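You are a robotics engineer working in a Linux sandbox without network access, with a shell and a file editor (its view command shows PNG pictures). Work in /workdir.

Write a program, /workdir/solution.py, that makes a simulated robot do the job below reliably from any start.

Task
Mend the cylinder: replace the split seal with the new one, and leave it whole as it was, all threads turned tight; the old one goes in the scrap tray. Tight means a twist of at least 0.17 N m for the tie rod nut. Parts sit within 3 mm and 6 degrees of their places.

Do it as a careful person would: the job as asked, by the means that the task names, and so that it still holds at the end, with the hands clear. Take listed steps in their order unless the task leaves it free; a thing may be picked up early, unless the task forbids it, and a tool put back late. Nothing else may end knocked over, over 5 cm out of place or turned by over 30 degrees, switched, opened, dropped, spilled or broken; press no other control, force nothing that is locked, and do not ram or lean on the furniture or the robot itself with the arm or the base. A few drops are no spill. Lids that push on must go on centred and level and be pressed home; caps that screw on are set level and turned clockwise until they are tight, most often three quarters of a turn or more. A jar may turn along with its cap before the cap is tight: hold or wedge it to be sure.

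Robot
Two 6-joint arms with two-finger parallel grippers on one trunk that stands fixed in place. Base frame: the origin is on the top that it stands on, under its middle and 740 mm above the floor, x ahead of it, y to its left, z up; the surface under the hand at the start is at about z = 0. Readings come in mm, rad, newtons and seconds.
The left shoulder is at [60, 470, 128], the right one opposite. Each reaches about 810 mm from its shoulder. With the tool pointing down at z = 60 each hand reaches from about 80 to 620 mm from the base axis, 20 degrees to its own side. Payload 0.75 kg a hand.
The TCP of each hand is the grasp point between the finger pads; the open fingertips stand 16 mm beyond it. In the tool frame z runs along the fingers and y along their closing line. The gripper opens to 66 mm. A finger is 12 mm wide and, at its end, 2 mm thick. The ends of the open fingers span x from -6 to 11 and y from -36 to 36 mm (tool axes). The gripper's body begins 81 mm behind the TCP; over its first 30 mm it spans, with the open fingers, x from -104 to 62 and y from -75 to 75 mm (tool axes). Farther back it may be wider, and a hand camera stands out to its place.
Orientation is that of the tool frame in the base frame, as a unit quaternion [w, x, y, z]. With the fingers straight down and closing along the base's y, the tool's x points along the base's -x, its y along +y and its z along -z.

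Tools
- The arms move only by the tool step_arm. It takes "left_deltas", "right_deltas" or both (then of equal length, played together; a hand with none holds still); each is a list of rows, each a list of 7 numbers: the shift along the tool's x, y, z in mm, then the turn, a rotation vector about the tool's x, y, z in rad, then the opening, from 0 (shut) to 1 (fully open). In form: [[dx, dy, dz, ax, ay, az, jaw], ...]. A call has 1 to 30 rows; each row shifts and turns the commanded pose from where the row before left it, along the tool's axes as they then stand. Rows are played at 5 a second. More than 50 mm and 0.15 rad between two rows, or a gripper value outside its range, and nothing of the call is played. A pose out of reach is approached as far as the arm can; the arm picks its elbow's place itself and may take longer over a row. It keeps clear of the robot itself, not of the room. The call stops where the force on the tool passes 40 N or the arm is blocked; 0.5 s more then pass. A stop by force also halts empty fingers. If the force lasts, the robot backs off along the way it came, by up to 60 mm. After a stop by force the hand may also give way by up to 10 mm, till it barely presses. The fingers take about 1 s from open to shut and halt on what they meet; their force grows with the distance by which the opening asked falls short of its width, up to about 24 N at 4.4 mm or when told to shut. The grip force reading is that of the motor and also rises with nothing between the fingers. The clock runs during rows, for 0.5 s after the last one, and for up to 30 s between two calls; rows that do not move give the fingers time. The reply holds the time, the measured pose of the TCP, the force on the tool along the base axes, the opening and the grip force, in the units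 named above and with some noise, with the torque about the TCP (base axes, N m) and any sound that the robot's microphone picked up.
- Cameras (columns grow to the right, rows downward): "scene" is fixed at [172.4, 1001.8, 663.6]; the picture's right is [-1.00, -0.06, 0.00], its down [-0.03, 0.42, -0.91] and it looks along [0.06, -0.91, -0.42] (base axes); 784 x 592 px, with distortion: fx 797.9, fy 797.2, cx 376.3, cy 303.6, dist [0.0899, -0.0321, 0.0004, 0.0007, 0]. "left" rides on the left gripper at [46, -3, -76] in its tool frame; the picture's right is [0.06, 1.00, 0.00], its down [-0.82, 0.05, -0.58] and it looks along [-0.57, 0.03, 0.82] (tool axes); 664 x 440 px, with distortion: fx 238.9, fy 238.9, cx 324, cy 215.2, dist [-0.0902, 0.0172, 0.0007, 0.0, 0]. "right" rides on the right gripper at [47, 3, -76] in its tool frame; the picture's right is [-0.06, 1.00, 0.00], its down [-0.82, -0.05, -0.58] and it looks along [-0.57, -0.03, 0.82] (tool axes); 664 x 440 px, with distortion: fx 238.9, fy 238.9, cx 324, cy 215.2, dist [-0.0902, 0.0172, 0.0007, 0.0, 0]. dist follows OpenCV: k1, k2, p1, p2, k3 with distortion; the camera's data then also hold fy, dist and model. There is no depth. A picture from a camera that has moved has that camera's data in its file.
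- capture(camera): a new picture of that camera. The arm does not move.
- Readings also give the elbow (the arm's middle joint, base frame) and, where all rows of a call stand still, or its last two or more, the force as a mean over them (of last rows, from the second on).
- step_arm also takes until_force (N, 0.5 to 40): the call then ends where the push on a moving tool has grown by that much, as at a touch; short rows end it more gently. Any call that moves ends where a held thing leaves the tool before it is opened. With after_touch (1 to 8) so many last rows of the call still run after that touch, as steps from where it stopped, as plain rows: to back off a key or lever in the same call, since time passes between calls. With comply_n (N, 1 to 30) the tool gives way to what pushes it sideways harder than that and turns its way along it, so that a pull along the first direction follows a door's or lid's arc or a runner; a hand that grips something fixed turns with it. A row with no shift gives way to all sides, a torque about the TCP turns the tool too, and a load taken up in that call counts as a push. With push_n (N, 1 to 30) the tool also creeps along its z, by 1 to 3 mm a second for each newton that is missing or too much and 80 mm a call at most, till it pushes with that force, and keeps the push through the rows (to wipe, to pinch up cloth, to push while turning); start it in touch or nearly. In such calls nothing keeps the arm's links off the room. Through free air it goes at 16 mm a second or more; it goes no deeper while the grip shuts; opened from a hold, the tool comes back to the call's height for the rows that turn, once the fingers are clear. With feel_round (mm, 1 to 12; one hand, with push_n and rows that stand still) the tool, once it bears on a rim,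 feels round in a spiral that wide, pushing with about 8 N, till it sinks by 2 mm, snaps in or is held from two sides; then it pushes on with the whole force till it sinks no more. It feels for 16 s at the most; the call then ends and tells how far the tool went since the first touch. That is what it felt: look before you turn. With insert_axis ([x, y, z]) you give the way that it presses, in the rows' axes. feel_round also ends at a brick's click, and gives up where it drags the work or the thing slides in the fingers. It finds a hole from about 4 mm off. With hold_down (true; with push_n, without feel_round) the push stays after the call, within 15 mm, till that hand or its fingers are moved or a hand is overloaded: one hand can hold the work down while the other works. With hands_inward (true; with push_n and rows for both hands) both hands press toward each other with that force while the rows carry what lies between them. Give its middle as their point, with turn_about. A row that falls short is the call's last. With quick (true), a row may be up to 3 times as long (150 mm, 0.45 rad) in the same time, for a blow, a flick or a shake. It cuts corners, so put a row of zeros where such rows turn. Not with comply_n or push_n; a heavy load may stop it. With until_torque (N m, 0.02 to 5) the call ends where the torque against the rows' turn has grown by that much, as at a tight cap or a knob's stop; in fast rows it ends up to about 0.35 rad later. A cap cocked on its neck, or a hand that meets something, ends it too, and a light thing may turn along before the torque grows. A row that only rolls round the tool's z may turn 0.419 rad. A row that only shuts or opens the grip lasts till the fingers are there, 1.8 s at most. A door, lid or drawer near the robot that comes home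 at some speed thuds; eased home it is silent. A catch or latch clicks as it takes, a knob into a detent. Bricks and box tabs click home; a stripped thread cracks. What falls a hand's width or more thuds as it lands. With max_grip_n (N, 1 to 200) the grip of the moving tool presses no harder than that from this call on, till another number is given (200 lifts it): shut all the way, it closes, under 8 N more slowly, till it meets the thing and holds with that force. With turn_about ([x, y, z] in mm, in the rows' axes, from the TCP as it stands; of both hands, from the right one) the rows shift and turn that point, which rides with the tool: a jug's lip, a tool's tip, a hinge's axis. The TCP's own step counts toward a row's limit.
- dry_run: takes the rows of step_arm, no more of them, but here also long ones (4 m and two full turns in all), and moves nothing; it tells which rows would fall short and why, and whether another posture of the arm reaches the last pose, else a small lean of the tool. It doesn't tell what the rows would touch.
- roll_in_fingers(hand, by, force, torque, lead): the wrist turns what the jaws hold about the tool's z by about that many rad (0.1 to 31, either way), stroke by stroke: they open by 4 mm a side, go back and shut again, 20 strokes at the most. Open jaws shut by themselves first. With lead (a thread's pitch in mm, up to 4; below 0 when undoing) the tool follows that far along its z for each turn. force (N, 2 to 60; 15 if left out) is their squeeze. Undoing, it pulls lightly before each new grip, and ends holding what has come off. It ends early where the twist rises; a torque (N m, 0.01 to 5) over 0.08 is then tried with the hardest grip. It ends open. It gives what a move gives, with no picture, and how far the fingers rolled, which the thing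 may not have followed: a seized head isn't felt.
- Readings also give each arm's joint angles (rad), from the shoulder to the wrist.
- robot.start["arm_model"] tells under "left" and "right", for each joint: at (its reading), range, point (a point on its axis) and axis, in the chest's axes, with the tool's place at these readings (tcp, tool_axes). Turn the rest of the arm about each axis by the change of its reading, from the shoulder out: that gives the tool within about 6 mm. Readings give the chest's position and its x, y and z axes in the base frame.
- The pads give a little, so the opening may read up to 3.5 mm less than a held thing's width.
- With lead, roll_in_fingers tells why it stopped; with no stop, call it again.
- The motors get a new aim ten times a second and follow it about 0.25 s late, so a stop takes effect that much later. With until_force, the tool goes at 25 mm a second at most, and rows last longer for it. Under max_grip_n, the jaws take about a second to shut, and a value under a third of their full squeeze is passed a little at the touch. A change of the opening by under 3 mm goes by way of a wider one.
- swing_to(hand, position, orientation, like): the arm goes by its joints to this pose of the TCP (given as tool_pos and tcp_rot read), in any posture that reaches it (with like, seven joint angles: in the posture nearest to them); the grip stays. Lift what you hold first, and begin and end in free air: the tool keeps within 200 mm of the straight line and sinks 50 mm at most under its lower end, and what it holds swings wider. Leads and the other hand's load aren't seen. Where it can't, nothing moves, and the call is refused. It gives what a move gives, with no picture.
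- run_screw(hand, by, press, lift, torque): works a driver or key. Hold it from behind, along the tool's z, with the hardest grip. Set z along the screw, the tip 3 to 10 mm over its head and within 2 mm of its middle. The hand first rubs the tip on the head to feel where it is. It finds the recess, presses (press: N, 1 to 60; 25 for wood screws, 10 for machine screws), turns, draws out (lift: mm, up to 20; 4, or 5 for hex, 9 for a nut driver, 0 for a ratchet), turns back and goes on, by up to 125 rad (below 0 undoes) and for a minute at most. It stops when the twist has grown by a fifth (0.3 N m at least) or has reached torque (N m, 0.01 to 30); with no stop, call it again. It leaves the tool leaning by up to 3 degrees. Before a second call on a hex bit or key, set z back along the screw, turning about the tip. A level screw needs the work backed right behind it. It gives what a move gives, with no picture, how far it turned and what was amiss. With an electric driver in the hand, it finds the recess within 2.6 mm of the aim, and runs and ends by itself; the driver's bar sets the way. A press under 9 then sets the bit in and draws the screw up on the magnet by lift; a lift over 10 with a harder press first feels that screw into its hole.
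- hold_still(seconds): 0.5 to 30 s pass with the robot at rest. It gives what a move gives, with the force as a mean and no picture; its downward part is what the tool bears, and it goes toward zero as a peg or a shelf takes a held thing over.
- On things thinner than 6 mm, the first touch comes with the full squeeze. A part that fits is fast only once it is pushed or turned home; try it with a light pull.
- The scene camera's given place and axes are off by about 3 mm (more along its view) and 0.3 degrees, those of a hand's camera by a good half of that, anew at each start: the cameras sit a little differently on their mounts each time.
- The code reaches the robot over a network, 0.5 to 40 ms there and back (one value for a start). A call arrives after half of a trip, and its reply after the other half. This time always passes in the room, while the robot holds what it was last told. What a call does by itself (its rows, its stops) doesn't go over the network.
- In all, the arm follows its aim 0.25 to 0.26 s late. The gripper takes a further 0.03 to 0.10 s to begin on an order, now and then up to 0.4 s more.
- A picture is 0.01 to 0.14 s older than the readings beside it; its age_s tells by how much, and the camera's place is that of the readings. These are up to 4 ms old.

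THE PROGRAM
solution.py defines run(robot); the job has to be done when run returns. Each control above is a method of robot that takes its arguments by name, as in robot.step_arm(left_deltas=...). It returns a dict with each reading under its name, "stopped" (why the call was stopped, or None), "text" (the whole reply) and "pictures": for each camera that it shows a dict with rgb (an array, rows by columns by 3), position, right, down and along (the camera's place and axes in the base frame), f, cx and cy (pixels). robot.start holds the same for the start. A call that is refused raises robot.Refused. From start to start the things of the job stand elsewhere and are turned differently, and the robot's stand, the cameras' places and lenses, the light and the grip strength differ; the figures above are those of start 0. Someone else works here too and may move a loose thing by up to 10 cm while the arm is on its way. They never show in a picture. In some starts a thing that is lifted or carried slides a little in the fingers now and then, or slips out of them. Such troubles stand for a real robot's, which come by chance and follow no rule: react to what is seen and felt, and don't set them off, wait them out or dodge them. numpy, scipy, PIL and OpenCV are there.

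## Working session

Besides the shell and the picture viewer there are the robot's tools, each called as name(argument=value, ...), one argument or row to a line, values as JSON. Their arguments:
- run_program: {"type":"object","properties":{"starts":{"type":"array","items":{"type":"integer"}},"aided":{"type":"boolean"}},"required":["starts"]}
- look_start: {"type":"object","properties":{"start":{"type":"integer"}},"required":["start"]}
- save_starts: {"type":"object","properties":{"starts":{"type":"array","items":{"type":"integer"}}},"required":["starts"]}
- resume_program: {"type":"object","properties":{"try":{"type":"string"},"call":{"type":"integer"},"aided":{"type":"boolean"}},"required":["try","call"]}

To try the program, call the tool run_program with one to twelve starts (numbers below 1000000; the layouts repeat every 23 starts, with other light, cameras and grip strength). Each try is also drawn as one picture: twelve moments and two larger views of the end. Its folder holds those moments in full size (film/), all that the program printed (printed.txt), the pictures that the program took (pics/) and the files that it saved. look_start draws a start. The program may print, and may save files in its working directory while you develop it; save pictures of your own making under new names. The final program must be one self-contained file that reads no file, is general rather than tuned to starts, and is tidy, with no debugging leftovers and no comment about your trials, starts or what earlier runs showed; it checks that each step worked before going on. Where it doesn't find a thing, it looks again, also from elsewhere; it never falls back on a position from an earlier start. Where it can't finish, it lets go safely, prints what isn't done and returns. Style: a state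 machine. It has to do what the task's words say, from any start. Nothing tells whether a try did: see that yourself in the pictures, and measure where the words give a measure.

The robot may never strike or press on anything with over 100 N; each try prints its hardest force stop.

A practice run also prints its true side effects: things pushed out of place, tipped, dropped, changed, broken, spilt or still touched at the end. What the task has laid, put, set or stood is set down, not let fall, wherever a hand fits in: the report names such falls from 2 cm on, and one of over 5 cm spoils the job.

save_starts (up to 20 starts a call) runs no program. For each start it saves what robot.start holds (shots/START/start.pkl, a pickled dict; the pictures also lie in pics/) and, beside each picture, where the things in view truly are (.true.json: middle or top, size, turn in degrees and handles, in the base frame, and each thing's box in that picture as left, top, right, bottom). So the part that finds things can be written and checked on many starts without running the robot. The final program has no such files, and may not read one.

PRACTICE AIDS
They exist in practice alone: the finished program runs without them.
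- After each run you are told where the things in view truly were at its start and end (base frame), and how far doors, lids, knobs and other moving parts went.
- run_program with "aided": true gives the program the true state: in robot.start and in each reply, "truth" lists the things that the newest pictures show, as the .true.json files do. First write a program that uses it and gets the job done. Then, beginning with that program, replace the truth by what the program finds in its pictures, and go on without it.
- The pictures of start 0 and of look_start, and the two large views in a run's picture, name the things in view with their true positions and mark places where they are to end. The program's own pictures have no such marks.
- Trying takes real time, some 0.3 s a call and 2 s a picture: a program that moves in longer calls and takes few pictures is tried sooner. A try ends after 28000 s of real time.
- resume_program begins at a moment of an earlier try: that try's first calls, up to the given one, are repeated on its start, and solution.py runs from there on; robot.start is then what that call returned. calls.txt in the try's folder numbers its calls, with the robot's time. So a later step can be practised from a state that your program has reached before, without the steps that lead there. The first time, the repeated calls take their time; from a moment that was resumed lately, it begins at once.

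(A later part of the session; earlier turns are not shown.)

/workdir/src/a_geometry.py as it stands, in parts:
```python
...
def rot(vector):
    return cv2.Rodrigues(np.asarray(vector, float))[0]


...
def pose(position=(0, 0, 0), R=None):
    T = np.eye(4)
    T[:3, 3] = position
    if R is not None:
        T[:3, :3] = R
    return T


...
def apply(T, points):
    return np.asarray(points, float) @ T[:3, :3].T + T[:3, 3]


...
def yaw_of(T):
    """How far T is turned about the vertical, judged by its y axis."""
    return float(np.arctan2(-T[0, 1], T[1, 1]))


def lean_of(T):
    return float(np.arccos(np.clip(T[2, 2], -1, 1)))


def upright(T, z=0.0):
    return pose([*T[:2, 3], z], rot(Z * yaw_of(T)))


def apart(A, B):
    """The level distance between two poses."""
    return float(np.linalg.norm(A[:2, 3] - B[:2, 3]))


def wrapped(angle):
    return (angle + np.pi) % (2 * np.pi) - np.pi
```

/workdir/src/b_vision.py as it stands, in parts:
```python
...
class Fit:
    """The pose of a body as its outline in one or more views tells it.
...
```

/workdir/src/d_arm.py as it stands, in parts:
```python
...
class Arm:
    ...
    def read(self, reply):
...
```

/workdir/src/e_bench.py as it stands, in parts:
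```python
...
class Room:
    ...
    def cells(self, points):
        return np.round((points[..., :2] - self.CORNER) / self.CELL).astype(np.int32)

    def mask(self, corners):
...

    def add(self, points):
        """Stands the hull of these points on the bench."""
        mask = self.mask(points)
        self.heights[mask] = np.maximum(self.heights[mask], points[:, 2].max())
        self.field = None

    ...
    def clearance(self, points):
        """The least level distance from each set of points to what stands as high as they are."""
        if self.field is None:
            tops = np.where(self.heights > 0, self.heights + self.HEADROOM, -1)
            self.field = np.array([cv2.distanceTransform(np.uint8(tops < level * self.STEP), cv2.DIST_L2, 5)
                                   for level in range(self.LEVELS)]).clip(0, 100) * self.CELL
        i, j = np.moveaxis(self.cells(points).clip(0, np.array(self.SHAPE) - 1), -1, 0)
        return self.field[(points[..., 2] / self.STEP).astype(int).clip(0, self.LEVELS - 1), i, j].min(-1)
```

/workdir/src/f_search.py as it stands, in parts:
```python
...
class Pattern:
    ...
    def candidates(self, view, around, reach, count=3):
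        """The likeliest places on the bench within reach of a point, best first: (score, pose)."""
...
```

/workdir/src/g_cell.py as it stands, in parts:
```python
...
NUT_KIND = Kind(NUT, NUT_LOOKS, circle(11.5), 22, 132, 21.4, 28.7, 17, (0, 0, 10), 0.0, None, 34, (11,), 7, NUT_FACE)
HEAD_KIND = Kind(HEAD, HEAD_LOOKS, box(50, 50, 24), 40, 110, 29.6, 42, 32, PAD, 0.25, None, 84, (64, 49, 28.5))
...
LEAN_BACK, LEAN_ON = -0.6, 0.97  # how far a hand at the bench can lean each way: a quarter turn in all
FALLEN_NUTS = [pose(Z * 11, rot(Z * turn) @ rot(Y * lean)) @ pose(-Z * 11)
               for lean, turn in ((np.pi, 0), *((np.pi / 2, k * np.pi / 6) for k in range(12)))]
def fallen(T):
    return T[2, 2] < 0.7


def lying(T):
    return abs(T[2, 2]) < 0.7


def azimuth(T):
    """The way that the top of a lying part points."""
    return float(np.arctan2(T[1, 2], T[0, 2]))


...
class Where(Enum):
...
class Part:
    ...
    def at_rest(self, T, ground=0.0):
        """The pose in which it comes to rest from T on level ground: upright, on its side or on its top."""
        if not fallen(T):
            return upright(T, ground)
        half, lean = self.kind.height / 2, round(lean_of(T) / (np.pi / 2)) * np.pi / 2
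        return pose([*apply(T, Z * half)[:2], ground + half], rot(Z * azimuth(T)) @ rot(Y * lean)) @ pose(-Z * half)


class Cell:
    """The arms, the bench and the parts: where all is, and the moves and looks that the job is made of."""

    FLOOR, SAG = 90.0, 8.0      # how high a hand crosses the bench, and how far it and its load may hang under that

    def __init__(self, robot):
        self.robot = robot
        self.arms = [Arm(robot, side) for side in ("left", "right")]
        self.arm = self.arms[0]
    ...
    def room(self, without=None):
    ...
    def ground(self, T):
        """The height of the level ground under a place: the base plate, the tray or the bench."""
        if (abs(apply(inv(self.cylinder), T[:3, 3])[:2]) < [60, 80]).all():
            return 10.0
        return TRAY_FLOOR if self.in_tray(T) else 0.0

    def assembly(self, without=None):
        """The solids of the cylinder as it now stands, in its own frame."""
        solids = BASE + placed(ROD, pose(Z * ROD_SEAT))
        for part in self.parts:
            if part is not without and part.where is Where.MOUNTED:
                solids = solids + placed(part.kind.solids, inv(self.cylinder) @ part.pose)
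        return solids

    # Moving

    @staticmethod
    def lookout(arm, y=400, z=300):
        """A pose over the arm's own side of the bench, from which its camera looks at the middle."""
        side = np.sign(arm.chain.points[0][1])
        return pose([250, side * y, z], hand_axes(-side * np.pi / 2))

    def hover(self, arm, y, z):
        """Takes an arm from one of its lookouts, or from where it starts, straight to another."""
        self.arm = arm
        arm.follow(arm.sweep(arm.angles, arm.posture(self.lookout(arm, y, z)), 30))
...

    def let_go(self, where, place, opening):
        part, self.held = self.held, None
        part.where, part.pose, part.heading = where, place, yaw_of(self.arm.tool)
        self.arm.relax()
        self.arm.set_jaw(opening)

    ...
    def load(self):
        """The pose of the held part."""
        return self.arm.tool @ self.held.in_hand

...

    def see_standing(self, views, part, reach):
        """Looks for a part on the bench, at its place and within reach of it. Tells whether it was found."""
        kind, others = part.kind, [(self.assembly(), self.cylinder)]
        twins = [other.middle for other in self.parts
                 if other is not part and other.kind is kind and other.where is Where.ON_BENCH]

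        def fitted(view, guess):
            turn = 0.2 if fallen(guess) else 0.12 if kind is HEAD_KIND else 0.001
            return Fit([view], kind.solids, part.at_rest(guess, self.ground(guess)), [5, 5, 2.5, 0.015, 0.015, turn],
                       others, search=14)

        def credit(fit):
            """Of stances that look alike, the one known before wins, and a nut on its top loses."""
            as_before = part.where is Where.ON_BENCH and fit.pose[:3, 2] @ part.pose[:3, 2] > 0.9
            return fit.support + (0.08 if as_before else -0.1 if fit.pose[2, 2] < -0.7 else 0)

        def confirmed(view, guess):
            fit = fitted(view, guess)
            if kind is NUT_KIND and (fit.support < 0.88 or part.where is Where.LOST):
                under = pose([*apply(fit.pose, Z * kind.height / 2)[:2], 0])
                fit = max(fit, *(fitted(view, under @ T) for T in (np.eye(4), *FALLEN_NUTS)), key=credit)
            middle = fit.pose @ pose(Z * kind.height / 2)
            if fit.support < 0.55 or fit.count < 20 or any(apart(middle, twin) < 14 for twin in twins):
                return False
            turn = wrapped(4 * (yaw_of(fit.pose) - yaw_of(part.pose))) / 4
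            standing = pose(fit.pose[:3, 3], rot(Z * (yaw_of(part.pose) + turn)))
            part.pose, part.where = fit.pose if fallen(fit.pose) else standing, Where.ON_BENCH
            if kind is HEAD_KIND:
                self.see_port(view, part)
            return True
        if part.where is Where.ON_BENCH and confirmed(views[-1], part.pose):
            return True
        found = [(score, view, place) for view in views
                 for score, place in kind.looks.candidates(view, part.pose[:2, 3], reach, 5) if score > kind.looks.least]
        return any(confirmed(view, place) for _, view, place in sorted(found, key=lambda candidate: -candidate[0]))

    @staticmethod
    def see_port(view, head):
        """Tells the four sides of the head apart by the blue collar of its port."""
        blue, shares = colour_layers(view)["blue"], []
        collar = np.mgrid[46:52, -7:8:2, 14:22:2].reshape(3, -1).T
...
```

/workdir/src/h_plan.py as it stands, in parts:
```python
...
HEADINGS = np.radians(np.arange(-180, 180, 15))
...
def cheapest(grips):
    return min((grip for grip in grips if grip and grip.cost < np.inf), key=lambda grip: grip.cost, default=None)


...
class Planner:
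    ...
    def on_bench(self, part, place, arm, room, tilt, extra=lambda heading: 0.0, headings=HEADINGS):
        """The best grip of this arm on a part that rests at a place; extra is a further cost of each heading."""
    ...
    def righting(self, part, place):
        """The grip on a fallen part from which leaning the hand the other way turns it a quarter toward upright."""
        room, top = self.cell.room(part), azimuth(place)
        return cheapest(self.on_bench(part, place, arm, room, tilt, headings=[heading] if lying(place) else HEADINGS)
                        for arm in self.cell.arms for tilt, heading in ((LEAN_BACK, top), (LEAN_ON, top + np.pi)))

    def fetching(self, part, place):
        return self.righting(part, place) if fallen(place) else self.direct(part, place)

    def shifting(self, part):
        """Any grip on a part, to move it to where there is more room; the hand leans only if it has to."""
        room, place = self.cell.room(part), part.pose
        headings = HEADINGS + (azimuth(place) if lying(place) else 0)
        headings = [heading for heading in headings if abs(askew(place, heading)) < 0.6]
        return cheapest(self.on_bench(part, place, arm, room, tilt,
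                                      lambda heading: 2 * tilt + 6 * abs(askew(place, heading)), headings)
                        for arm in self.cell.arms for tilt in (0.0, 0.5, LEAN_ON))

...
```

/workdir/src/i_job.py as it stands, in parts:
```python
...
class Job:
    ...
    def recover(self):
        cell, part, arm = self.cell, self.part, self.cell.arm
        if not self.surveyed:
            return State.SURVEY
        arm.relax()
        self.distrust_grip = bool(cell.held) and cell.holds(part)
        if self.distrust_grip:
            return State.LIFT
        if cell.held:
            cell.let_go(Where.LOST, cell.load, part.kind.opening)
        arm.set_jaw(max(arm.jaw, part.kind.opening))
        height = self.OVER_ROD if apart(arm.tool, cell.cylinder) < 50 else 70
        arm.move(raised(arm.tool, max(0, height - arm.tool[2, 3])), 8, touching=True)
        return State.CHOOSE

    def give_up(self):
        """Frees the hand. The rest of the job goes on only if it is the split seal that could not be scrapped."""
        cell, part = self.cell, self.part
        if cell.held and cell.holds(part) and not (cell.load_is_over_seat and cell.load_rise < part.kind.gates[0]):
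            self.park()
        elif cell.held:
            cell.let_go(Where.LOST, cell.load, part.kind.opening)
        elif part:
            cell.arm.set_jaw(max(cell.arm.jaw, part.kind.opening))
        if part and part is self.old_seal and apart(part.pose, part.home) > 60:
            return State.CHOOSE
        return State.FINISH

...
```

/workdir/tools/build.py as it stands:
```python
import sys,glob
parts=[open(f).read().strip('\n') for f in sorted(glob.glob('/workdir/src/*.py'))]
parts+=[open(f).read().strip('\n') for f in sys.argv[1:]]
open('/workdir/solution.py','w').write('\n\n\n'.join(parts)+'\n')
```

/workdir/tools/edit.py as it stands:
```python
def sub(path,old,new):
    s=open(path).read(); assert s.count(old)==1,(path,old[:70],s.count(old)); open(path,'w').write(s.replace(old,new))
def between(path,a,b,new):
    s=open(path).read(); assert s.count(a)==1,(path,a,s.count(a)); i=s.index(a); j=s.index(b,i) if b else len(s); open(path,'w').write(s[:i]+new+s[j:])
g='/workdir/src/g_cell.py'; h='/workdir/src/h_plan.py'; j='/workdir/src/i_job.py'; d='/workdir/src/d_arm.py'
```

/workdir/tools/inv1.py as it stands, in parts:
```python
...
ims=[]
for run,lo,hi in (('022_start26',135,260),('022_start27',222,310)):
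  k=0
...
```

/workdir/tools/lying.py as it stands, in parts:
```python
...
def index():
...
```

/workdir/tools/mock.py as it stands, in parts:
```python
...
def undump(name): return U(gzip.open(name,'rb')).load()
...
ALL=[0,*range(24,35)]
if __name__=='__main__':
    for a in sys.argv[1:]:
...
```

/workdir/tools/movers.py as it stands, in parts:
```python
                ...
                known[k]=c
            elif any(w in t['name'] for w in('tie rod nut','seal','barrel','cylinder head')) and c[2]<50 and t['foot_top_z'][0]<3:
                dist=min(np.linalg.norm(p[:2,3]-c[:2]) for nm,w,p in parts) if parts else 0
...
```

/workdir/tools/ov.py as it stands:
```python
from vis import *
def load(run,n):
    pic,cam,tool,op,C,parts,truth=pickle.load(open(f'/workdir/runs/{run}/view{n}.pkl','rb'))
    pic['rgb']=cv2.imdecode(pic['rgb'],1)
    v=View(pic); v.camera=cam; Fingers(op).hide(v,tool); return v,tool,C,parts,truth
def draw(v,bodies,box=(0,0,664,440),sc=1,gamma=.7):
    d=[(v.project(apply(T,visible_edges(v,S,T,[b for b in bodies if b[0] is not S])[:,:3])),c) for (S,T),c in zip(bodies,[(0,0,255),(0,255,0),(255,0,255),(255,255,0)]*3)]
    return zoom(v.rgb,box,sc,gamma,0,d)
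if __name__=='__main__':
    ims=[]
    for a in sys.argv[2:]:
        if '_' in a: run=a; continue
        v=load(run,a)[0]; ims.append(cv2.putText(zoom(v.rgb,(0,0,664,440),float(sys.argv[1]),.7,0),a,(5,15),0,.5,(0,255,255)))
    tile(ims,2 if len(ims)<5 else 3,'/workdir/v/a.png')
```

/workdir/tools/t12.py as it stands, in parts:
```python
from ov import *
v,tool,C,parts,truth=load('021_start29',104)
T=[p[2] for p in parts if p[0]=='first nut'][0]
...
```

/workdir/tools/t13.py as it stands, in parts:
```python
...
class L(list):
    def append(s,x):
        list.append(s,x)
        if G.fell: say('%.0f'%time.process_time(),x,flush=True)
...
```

```bash
cd /workdir/tools
python3 - <<'EOF'
from edit import *
between(g,'''    def see_standing(self''','''    @staticmethod
    def see_port''','''    def see_standing(self, views, part, reach):
        """Looks for a part on the bench, at its place and within reach of it. Tells whether it was found."""
        fit = self.fit_standing(views[-1], part, part.pose) if part.where is Where.ON_BENCH else None
        if not fit or fit.support < 0.55:
            looks = part.kind.looks
            fits = [self.fit_standing(view, part, place) for view in views
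                    for score, place in looks.candidates(view, part.pose[:2, 3], reach, 5) if score > looks.least]
            fit = max(filter(None, fits), key=lambda f: f.support, default=None)
            if not fit or fit.support < (0.75 if part.kind is NUT_KIND else 0.55):
                return False
        turn = wrapped(4 * (yaw_of(fit.pose) - yaw_of(part.pose))) / 4
        standing = pose(fit.pose[:3, 3], rot(Z * (yaw_of(part.pose) + turn)))
        part.pose, part.where = fit.pose if fallen(fit.pose) else standing, Where.ON_BENCH
        if part.kind is HEAD_KIND:
            self.see_port(fit.views[0], part)
        return True

    def fit_standing(self, view, part, guess):
        """The best fit of a part that rests near a guessed place; None if that is hidden or another thing's place."""
        kind, others = part.kind, [(self.assembly(), self.cylinder)]

        def fitted(T):
            turn = 0.2 if fallen(T) else 0.12 if kind is HEAD_KIND else 0.001
            return Fit([view], kind.solids, part.at_rest(T, self.ground(T)), [5, 5, 2.5, 0.015, 0.015, turn],
                       others, search=14)

        def credit(fit):
            """Of stances that look alike, the one taken so far wins, and else an upright one."""
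            axis = fit.pose[:3, 2]
            return fit.support + (0.08 if axis @ part.pose[:3, 2] > 0.9 else -0.1 if axis[2] < -0.7 else 0)
        best = fitted(guess)
        if kind is NUT_KIND and (best.support < 0.88 or part.where is Where.LOST):
            under = pose([*apply(best.pose, Z * kind.height / 2)[:2], 0])
            best = max(best, *(fitted(under @ T) for T in (np.eye(4), *FALLEN_NUTS)), key=credit)
        middle = best.pose @ pose(Z * kind.height / 2)
        taken = any(other is not part and other.where is Where.ON_BENCH and other.kind is kind
                    and apart(other.middle, middle) < 14 for other in self.parts)
        fixed = kind is NUT_KIND and self.fixtures.height_at(middle[:3, 3]) > 60
        return None if taken or fixed or best.count < 20 else best

''')
sub('/workdir/src/e_bench.py','''    def add(self, points):''','''    def height_at(self, point):
        return self.heights[tuple(self.cells(point))]

    def add(self, points):''')
sub('/workdir/src/e_bench.py','''        return np.round((points[..., :2] - self.CORNER) / self.CELL).astype(np.int32)
''','''        cells = np.round((points[..., :2] - self.CORNER) / self.CELL)
        return cells.clip(0, np.array(self.SHAPE) - 1).astype(np.int32)
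''')
sub('/workdir/src/e_bench.py','''np.moveaxis(self.cells(points).clip(0, np.array(self.SHAPE) - 1), -1, 0)''','''np.moveaxis(self.cells(points), -1, 0)''')
sub(g,'''    def let_go(self, where''','''    def lose(self):
        """Gives up the held part as lost. A nut may land on its top, and is taken to have until it is seen otherwise."""
        part = self.held
        self.let_go(Where.LOST, self.load @ (FALLEN_NUTS[0] if part.kind is NUT_KIND else np.eye(4)), part.kind.opening)

    def let_go(self, where''')
sub(j,'''        if cell.held:
            cell.let_go(Where.LOST, cell.load, part.kind.opening)
''','''        if cell.held:
            cell.lose()
''')
sub(j,'''        elif cell.held:
            cell.let_go(Where.LOST, cell.load, part.kind.opening)
''','''        elif cell.held:
            cell.lose()
''')
sub(g,'''self.load @ (FALLEN_NUTS[0] if part.kind is NUT_KIND else np.eye(4)), part.kind.opening)''','''place, part.kind.opening)''')
sub(g,'''        part = self.held
        self.let_go(Where.LOST''','''        part = self.held
        place = upright(self.load) @ FALLEN_NUTS[0] if part.kind is NUT_KIND else self.load
        self.let_go(Where.LOST''')
between(h,'''        room, top = self.cell.room(part), azimuth(place)''','''    def fetching(''','''        room, top = self.cell.room(part), azimuth(place)
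        ways = ((LEAN_BACK, [top]), (LEAN_ON, [top + np.pi])) if lying(place) else ((LEAN_ON, HEADINGS),)
        return cheapest(self.on_bench(part, place, arm, room, tilt, headings=headings)
                        for arm in self.cell.arms for tilt, headings in ways)

''')
sub(h,'''lambda heading: 2 * tilt + 6''','''lambda heading: 2 * abs(tilt) + 6''')
sub(h,'for tilt in (0.0, 0.5, LEAN_ON))','for tilt in (LEAN_BACK, -0.3, 0.0, 0.5, LEAN_ON))')
EOF
cat > t14.py <<'EOF'
import gzip
from mock import U,undump
import mock
exec(open('ov.py').read().split("if __name__")[0].replace('from vis import *',''),mock.__dict__)
import importlib
src=open('/workdir/src/g_cell.py').read()
ns=dict(mock.__dict__); exec(src[src.index('class Cell:'):],ns); mock.Cell.see_standing=ns['Cell'].see_standing
from mock import *
def test(run,st,n,lost=True,flip=True):
    job,state=undump(f'/workdir/runs/{run}/state{st}.pkl'); c=job.cell; p=job.part; v,tool,C,parts,truth=mock.load(run,n)
    if lost:
        p.where=Where.LOST
        if flip: p.pose=upright(p.pose)@FALLEN_NUTS[0]
    FF=[]; o=Cell.fit_standing
    def fs(*a):
        f=o(*a); FF.append(f and (round(f.support,2),f.pose[:2,3].round().tolist())); return f
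    Cell.fit_standing=fs; ok=c.see_standing([v],p,450); Cell.fit_standing=o
    say(run,n,ok,p.middle[:3,3].round(),'lean %.0f az %.0f'%(np.degrees(lean_of(p.pose)),np.degrees(azimuth(p.pose))),FF,[(t['centre'],t['tilt']) for t in truth if 'tie rod nut' in t['name'] and 'centre' in t and t['centre'][2]<50])
    return job,v
for a in ((83,89),(92,95),(98,106),(110,112),(115,120)): test('022_start27',*a)
test('022_start26',192,194); test('022_start27',282,284); test('022_start26',236,238); test('021_start29',104,106); test('021_start29',75,77); test('021_start26',75,77)
for run,st,views in (('022_start26',194,(184,186,182)),('022_start27',284,(274,276,272)),('022_start26',101,(101,)),('022_start27',190,(190,)),('021_start29',104,(104,))):
    for n in views:
        job,state=undump(f'/workdir/runs/{run}/state{st}.pkl'); c=job.cell; p=job.part; v=mock.load(run,n)[0]
        for flip in (0,1):
            p.where=Where.ON_BENCH; p.pose=upright(p.pose)@(FALLEN_NUTS[0] if flip else np.eye(4)); f=c.fit_standing(v,p,p.pose)
            say(run,n,'prior',flip,'-> lean %.0f %.2f'%(np.degrees(lean_of(f.pose)),f.support))
job,state=undump('/workdir/runs/022_start28/'+sorted(os.path.basename(f) for f in glob.glob('/workdir/runs/022_start28/state1*.pkl'))[1]); p=job.part; p.where=Where.ON_BENCH
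gr=job.planner.shifting(p); say(p.middle[:3,3],gr and (gr.cost,gr.heading,gr.tilt))
EOF
python3 t14.py 2>&1 | cut -c1-250
```

```text
022_start27 89 False [266.  33.  11.] lean 180 az -169 [None, None, None, None, None] [([411.0, -183.0, 11.0], 90)]
022_start27 95 False [-86. -62.  11.] lean 180 az 118 [None, None, None, (0.45, [-3.0, 101.0]), None] [([411.0, -183.0, 11.0], 90)]
022_start27 106 False [-43.  62.  11.] lean 180 az 90 [None, None, None, (0.6, [18.0, 111.0]), None] [([411.0, -183.0, 11.0], 90)]
022_start27 112 False [ 18. 111.  11.] lean 180 az -120 [None, None, (0.43, [-37.0, -45.0]), (0.64, [-0.0, -89.0]), (0.2, [-33.0, -125.0])] [([411.0, -183.0, 11.0], 90)]
022_start27 120 True [ 405. -181.   11.] lean 90 az 115 [(1.0, [410.0, -191.0]), None, None, None, None] [([411.0, -183.0, 11.0], 90)]
022_start26 194 True [241. 141.  11.] lean 180 az -85 [(1.0, [241.0, 141.0]), None, None, None, None] [([242.0, 143.0, 11.0], 180)]
022_start27 284 True [242. 219.  11.] lean 180 az -95 [(1.0, [242.0, 219.0]), None, None, None, None] [([247.0, 214.0, 11.0], 180)]
022_start26 238 True [408. 126.  11.] lean 180 az 4 [None, (1.0, [408.0, 126.0]), None, None, None] [([408.0, 128.0, 11.0], 180)]
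021_start29 106 True [ 397. -399.   11.] lean 180 az -10 [(1.0, [397.0, -399.0]), None, None, None] [([402.0, -395.0, 11.0], 0)]
021_start29 77 True [ 348. -366.   11.] lean 90 az -62 [(0.96, [342.0, -356.0]), None, None, None, None] [([354.0, -362.0, 11.0], 90)]
021_start26 77 True [298. 101.  11.] lean 90 az 150 [(1.0, [308.0, 95.0]), None, None, None, None] [([299.0, 102.0, 11.0], 90)]
022_start26 184 prior 0 -> lean 0 1.00
022_start26 184 prior 1 -> lean 180 1.00
022_start26 186 prior 0 -> lean 0 0.87
022_start26 186 prior 1 -> lean 180 0.95
022_start26 182 prior 0 -> lean 180 0.95
022_start26 182 prior 1 -> lean 180 0.94
022_start27 274 prior 0 -> lean 0 1.00
022_start27 274 prior 1 -> lean 180 0.99
022_start27 276 prior 0 -> lean 0 0.85
022_start27 276 prior 1 -> lean 180 0.96
022_start27 272 prior 0 -> lean 180 0.99
022_start27 272 prior 1 -> lean 180 0.99
022_start26 101 prior 0 -> lean 0 0.97
022_start26 101 prior 1 -> lean 0 0.96
022_start27 190 prior 0 -> lean 0 0.96
022_start27 190 prior 1 -> lean 0 0.96
021_start29 104 prior 0 -> lean 0 0.64
021_start29 104 prior 1 -> lean 0 0.64
[ 354.43 -108.76   10.78] None
```

```bash
cd /workdir && python3 tools/build.py dev/hook.py && cp -r src /tmp/src_023
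```

```text
(no output)
```

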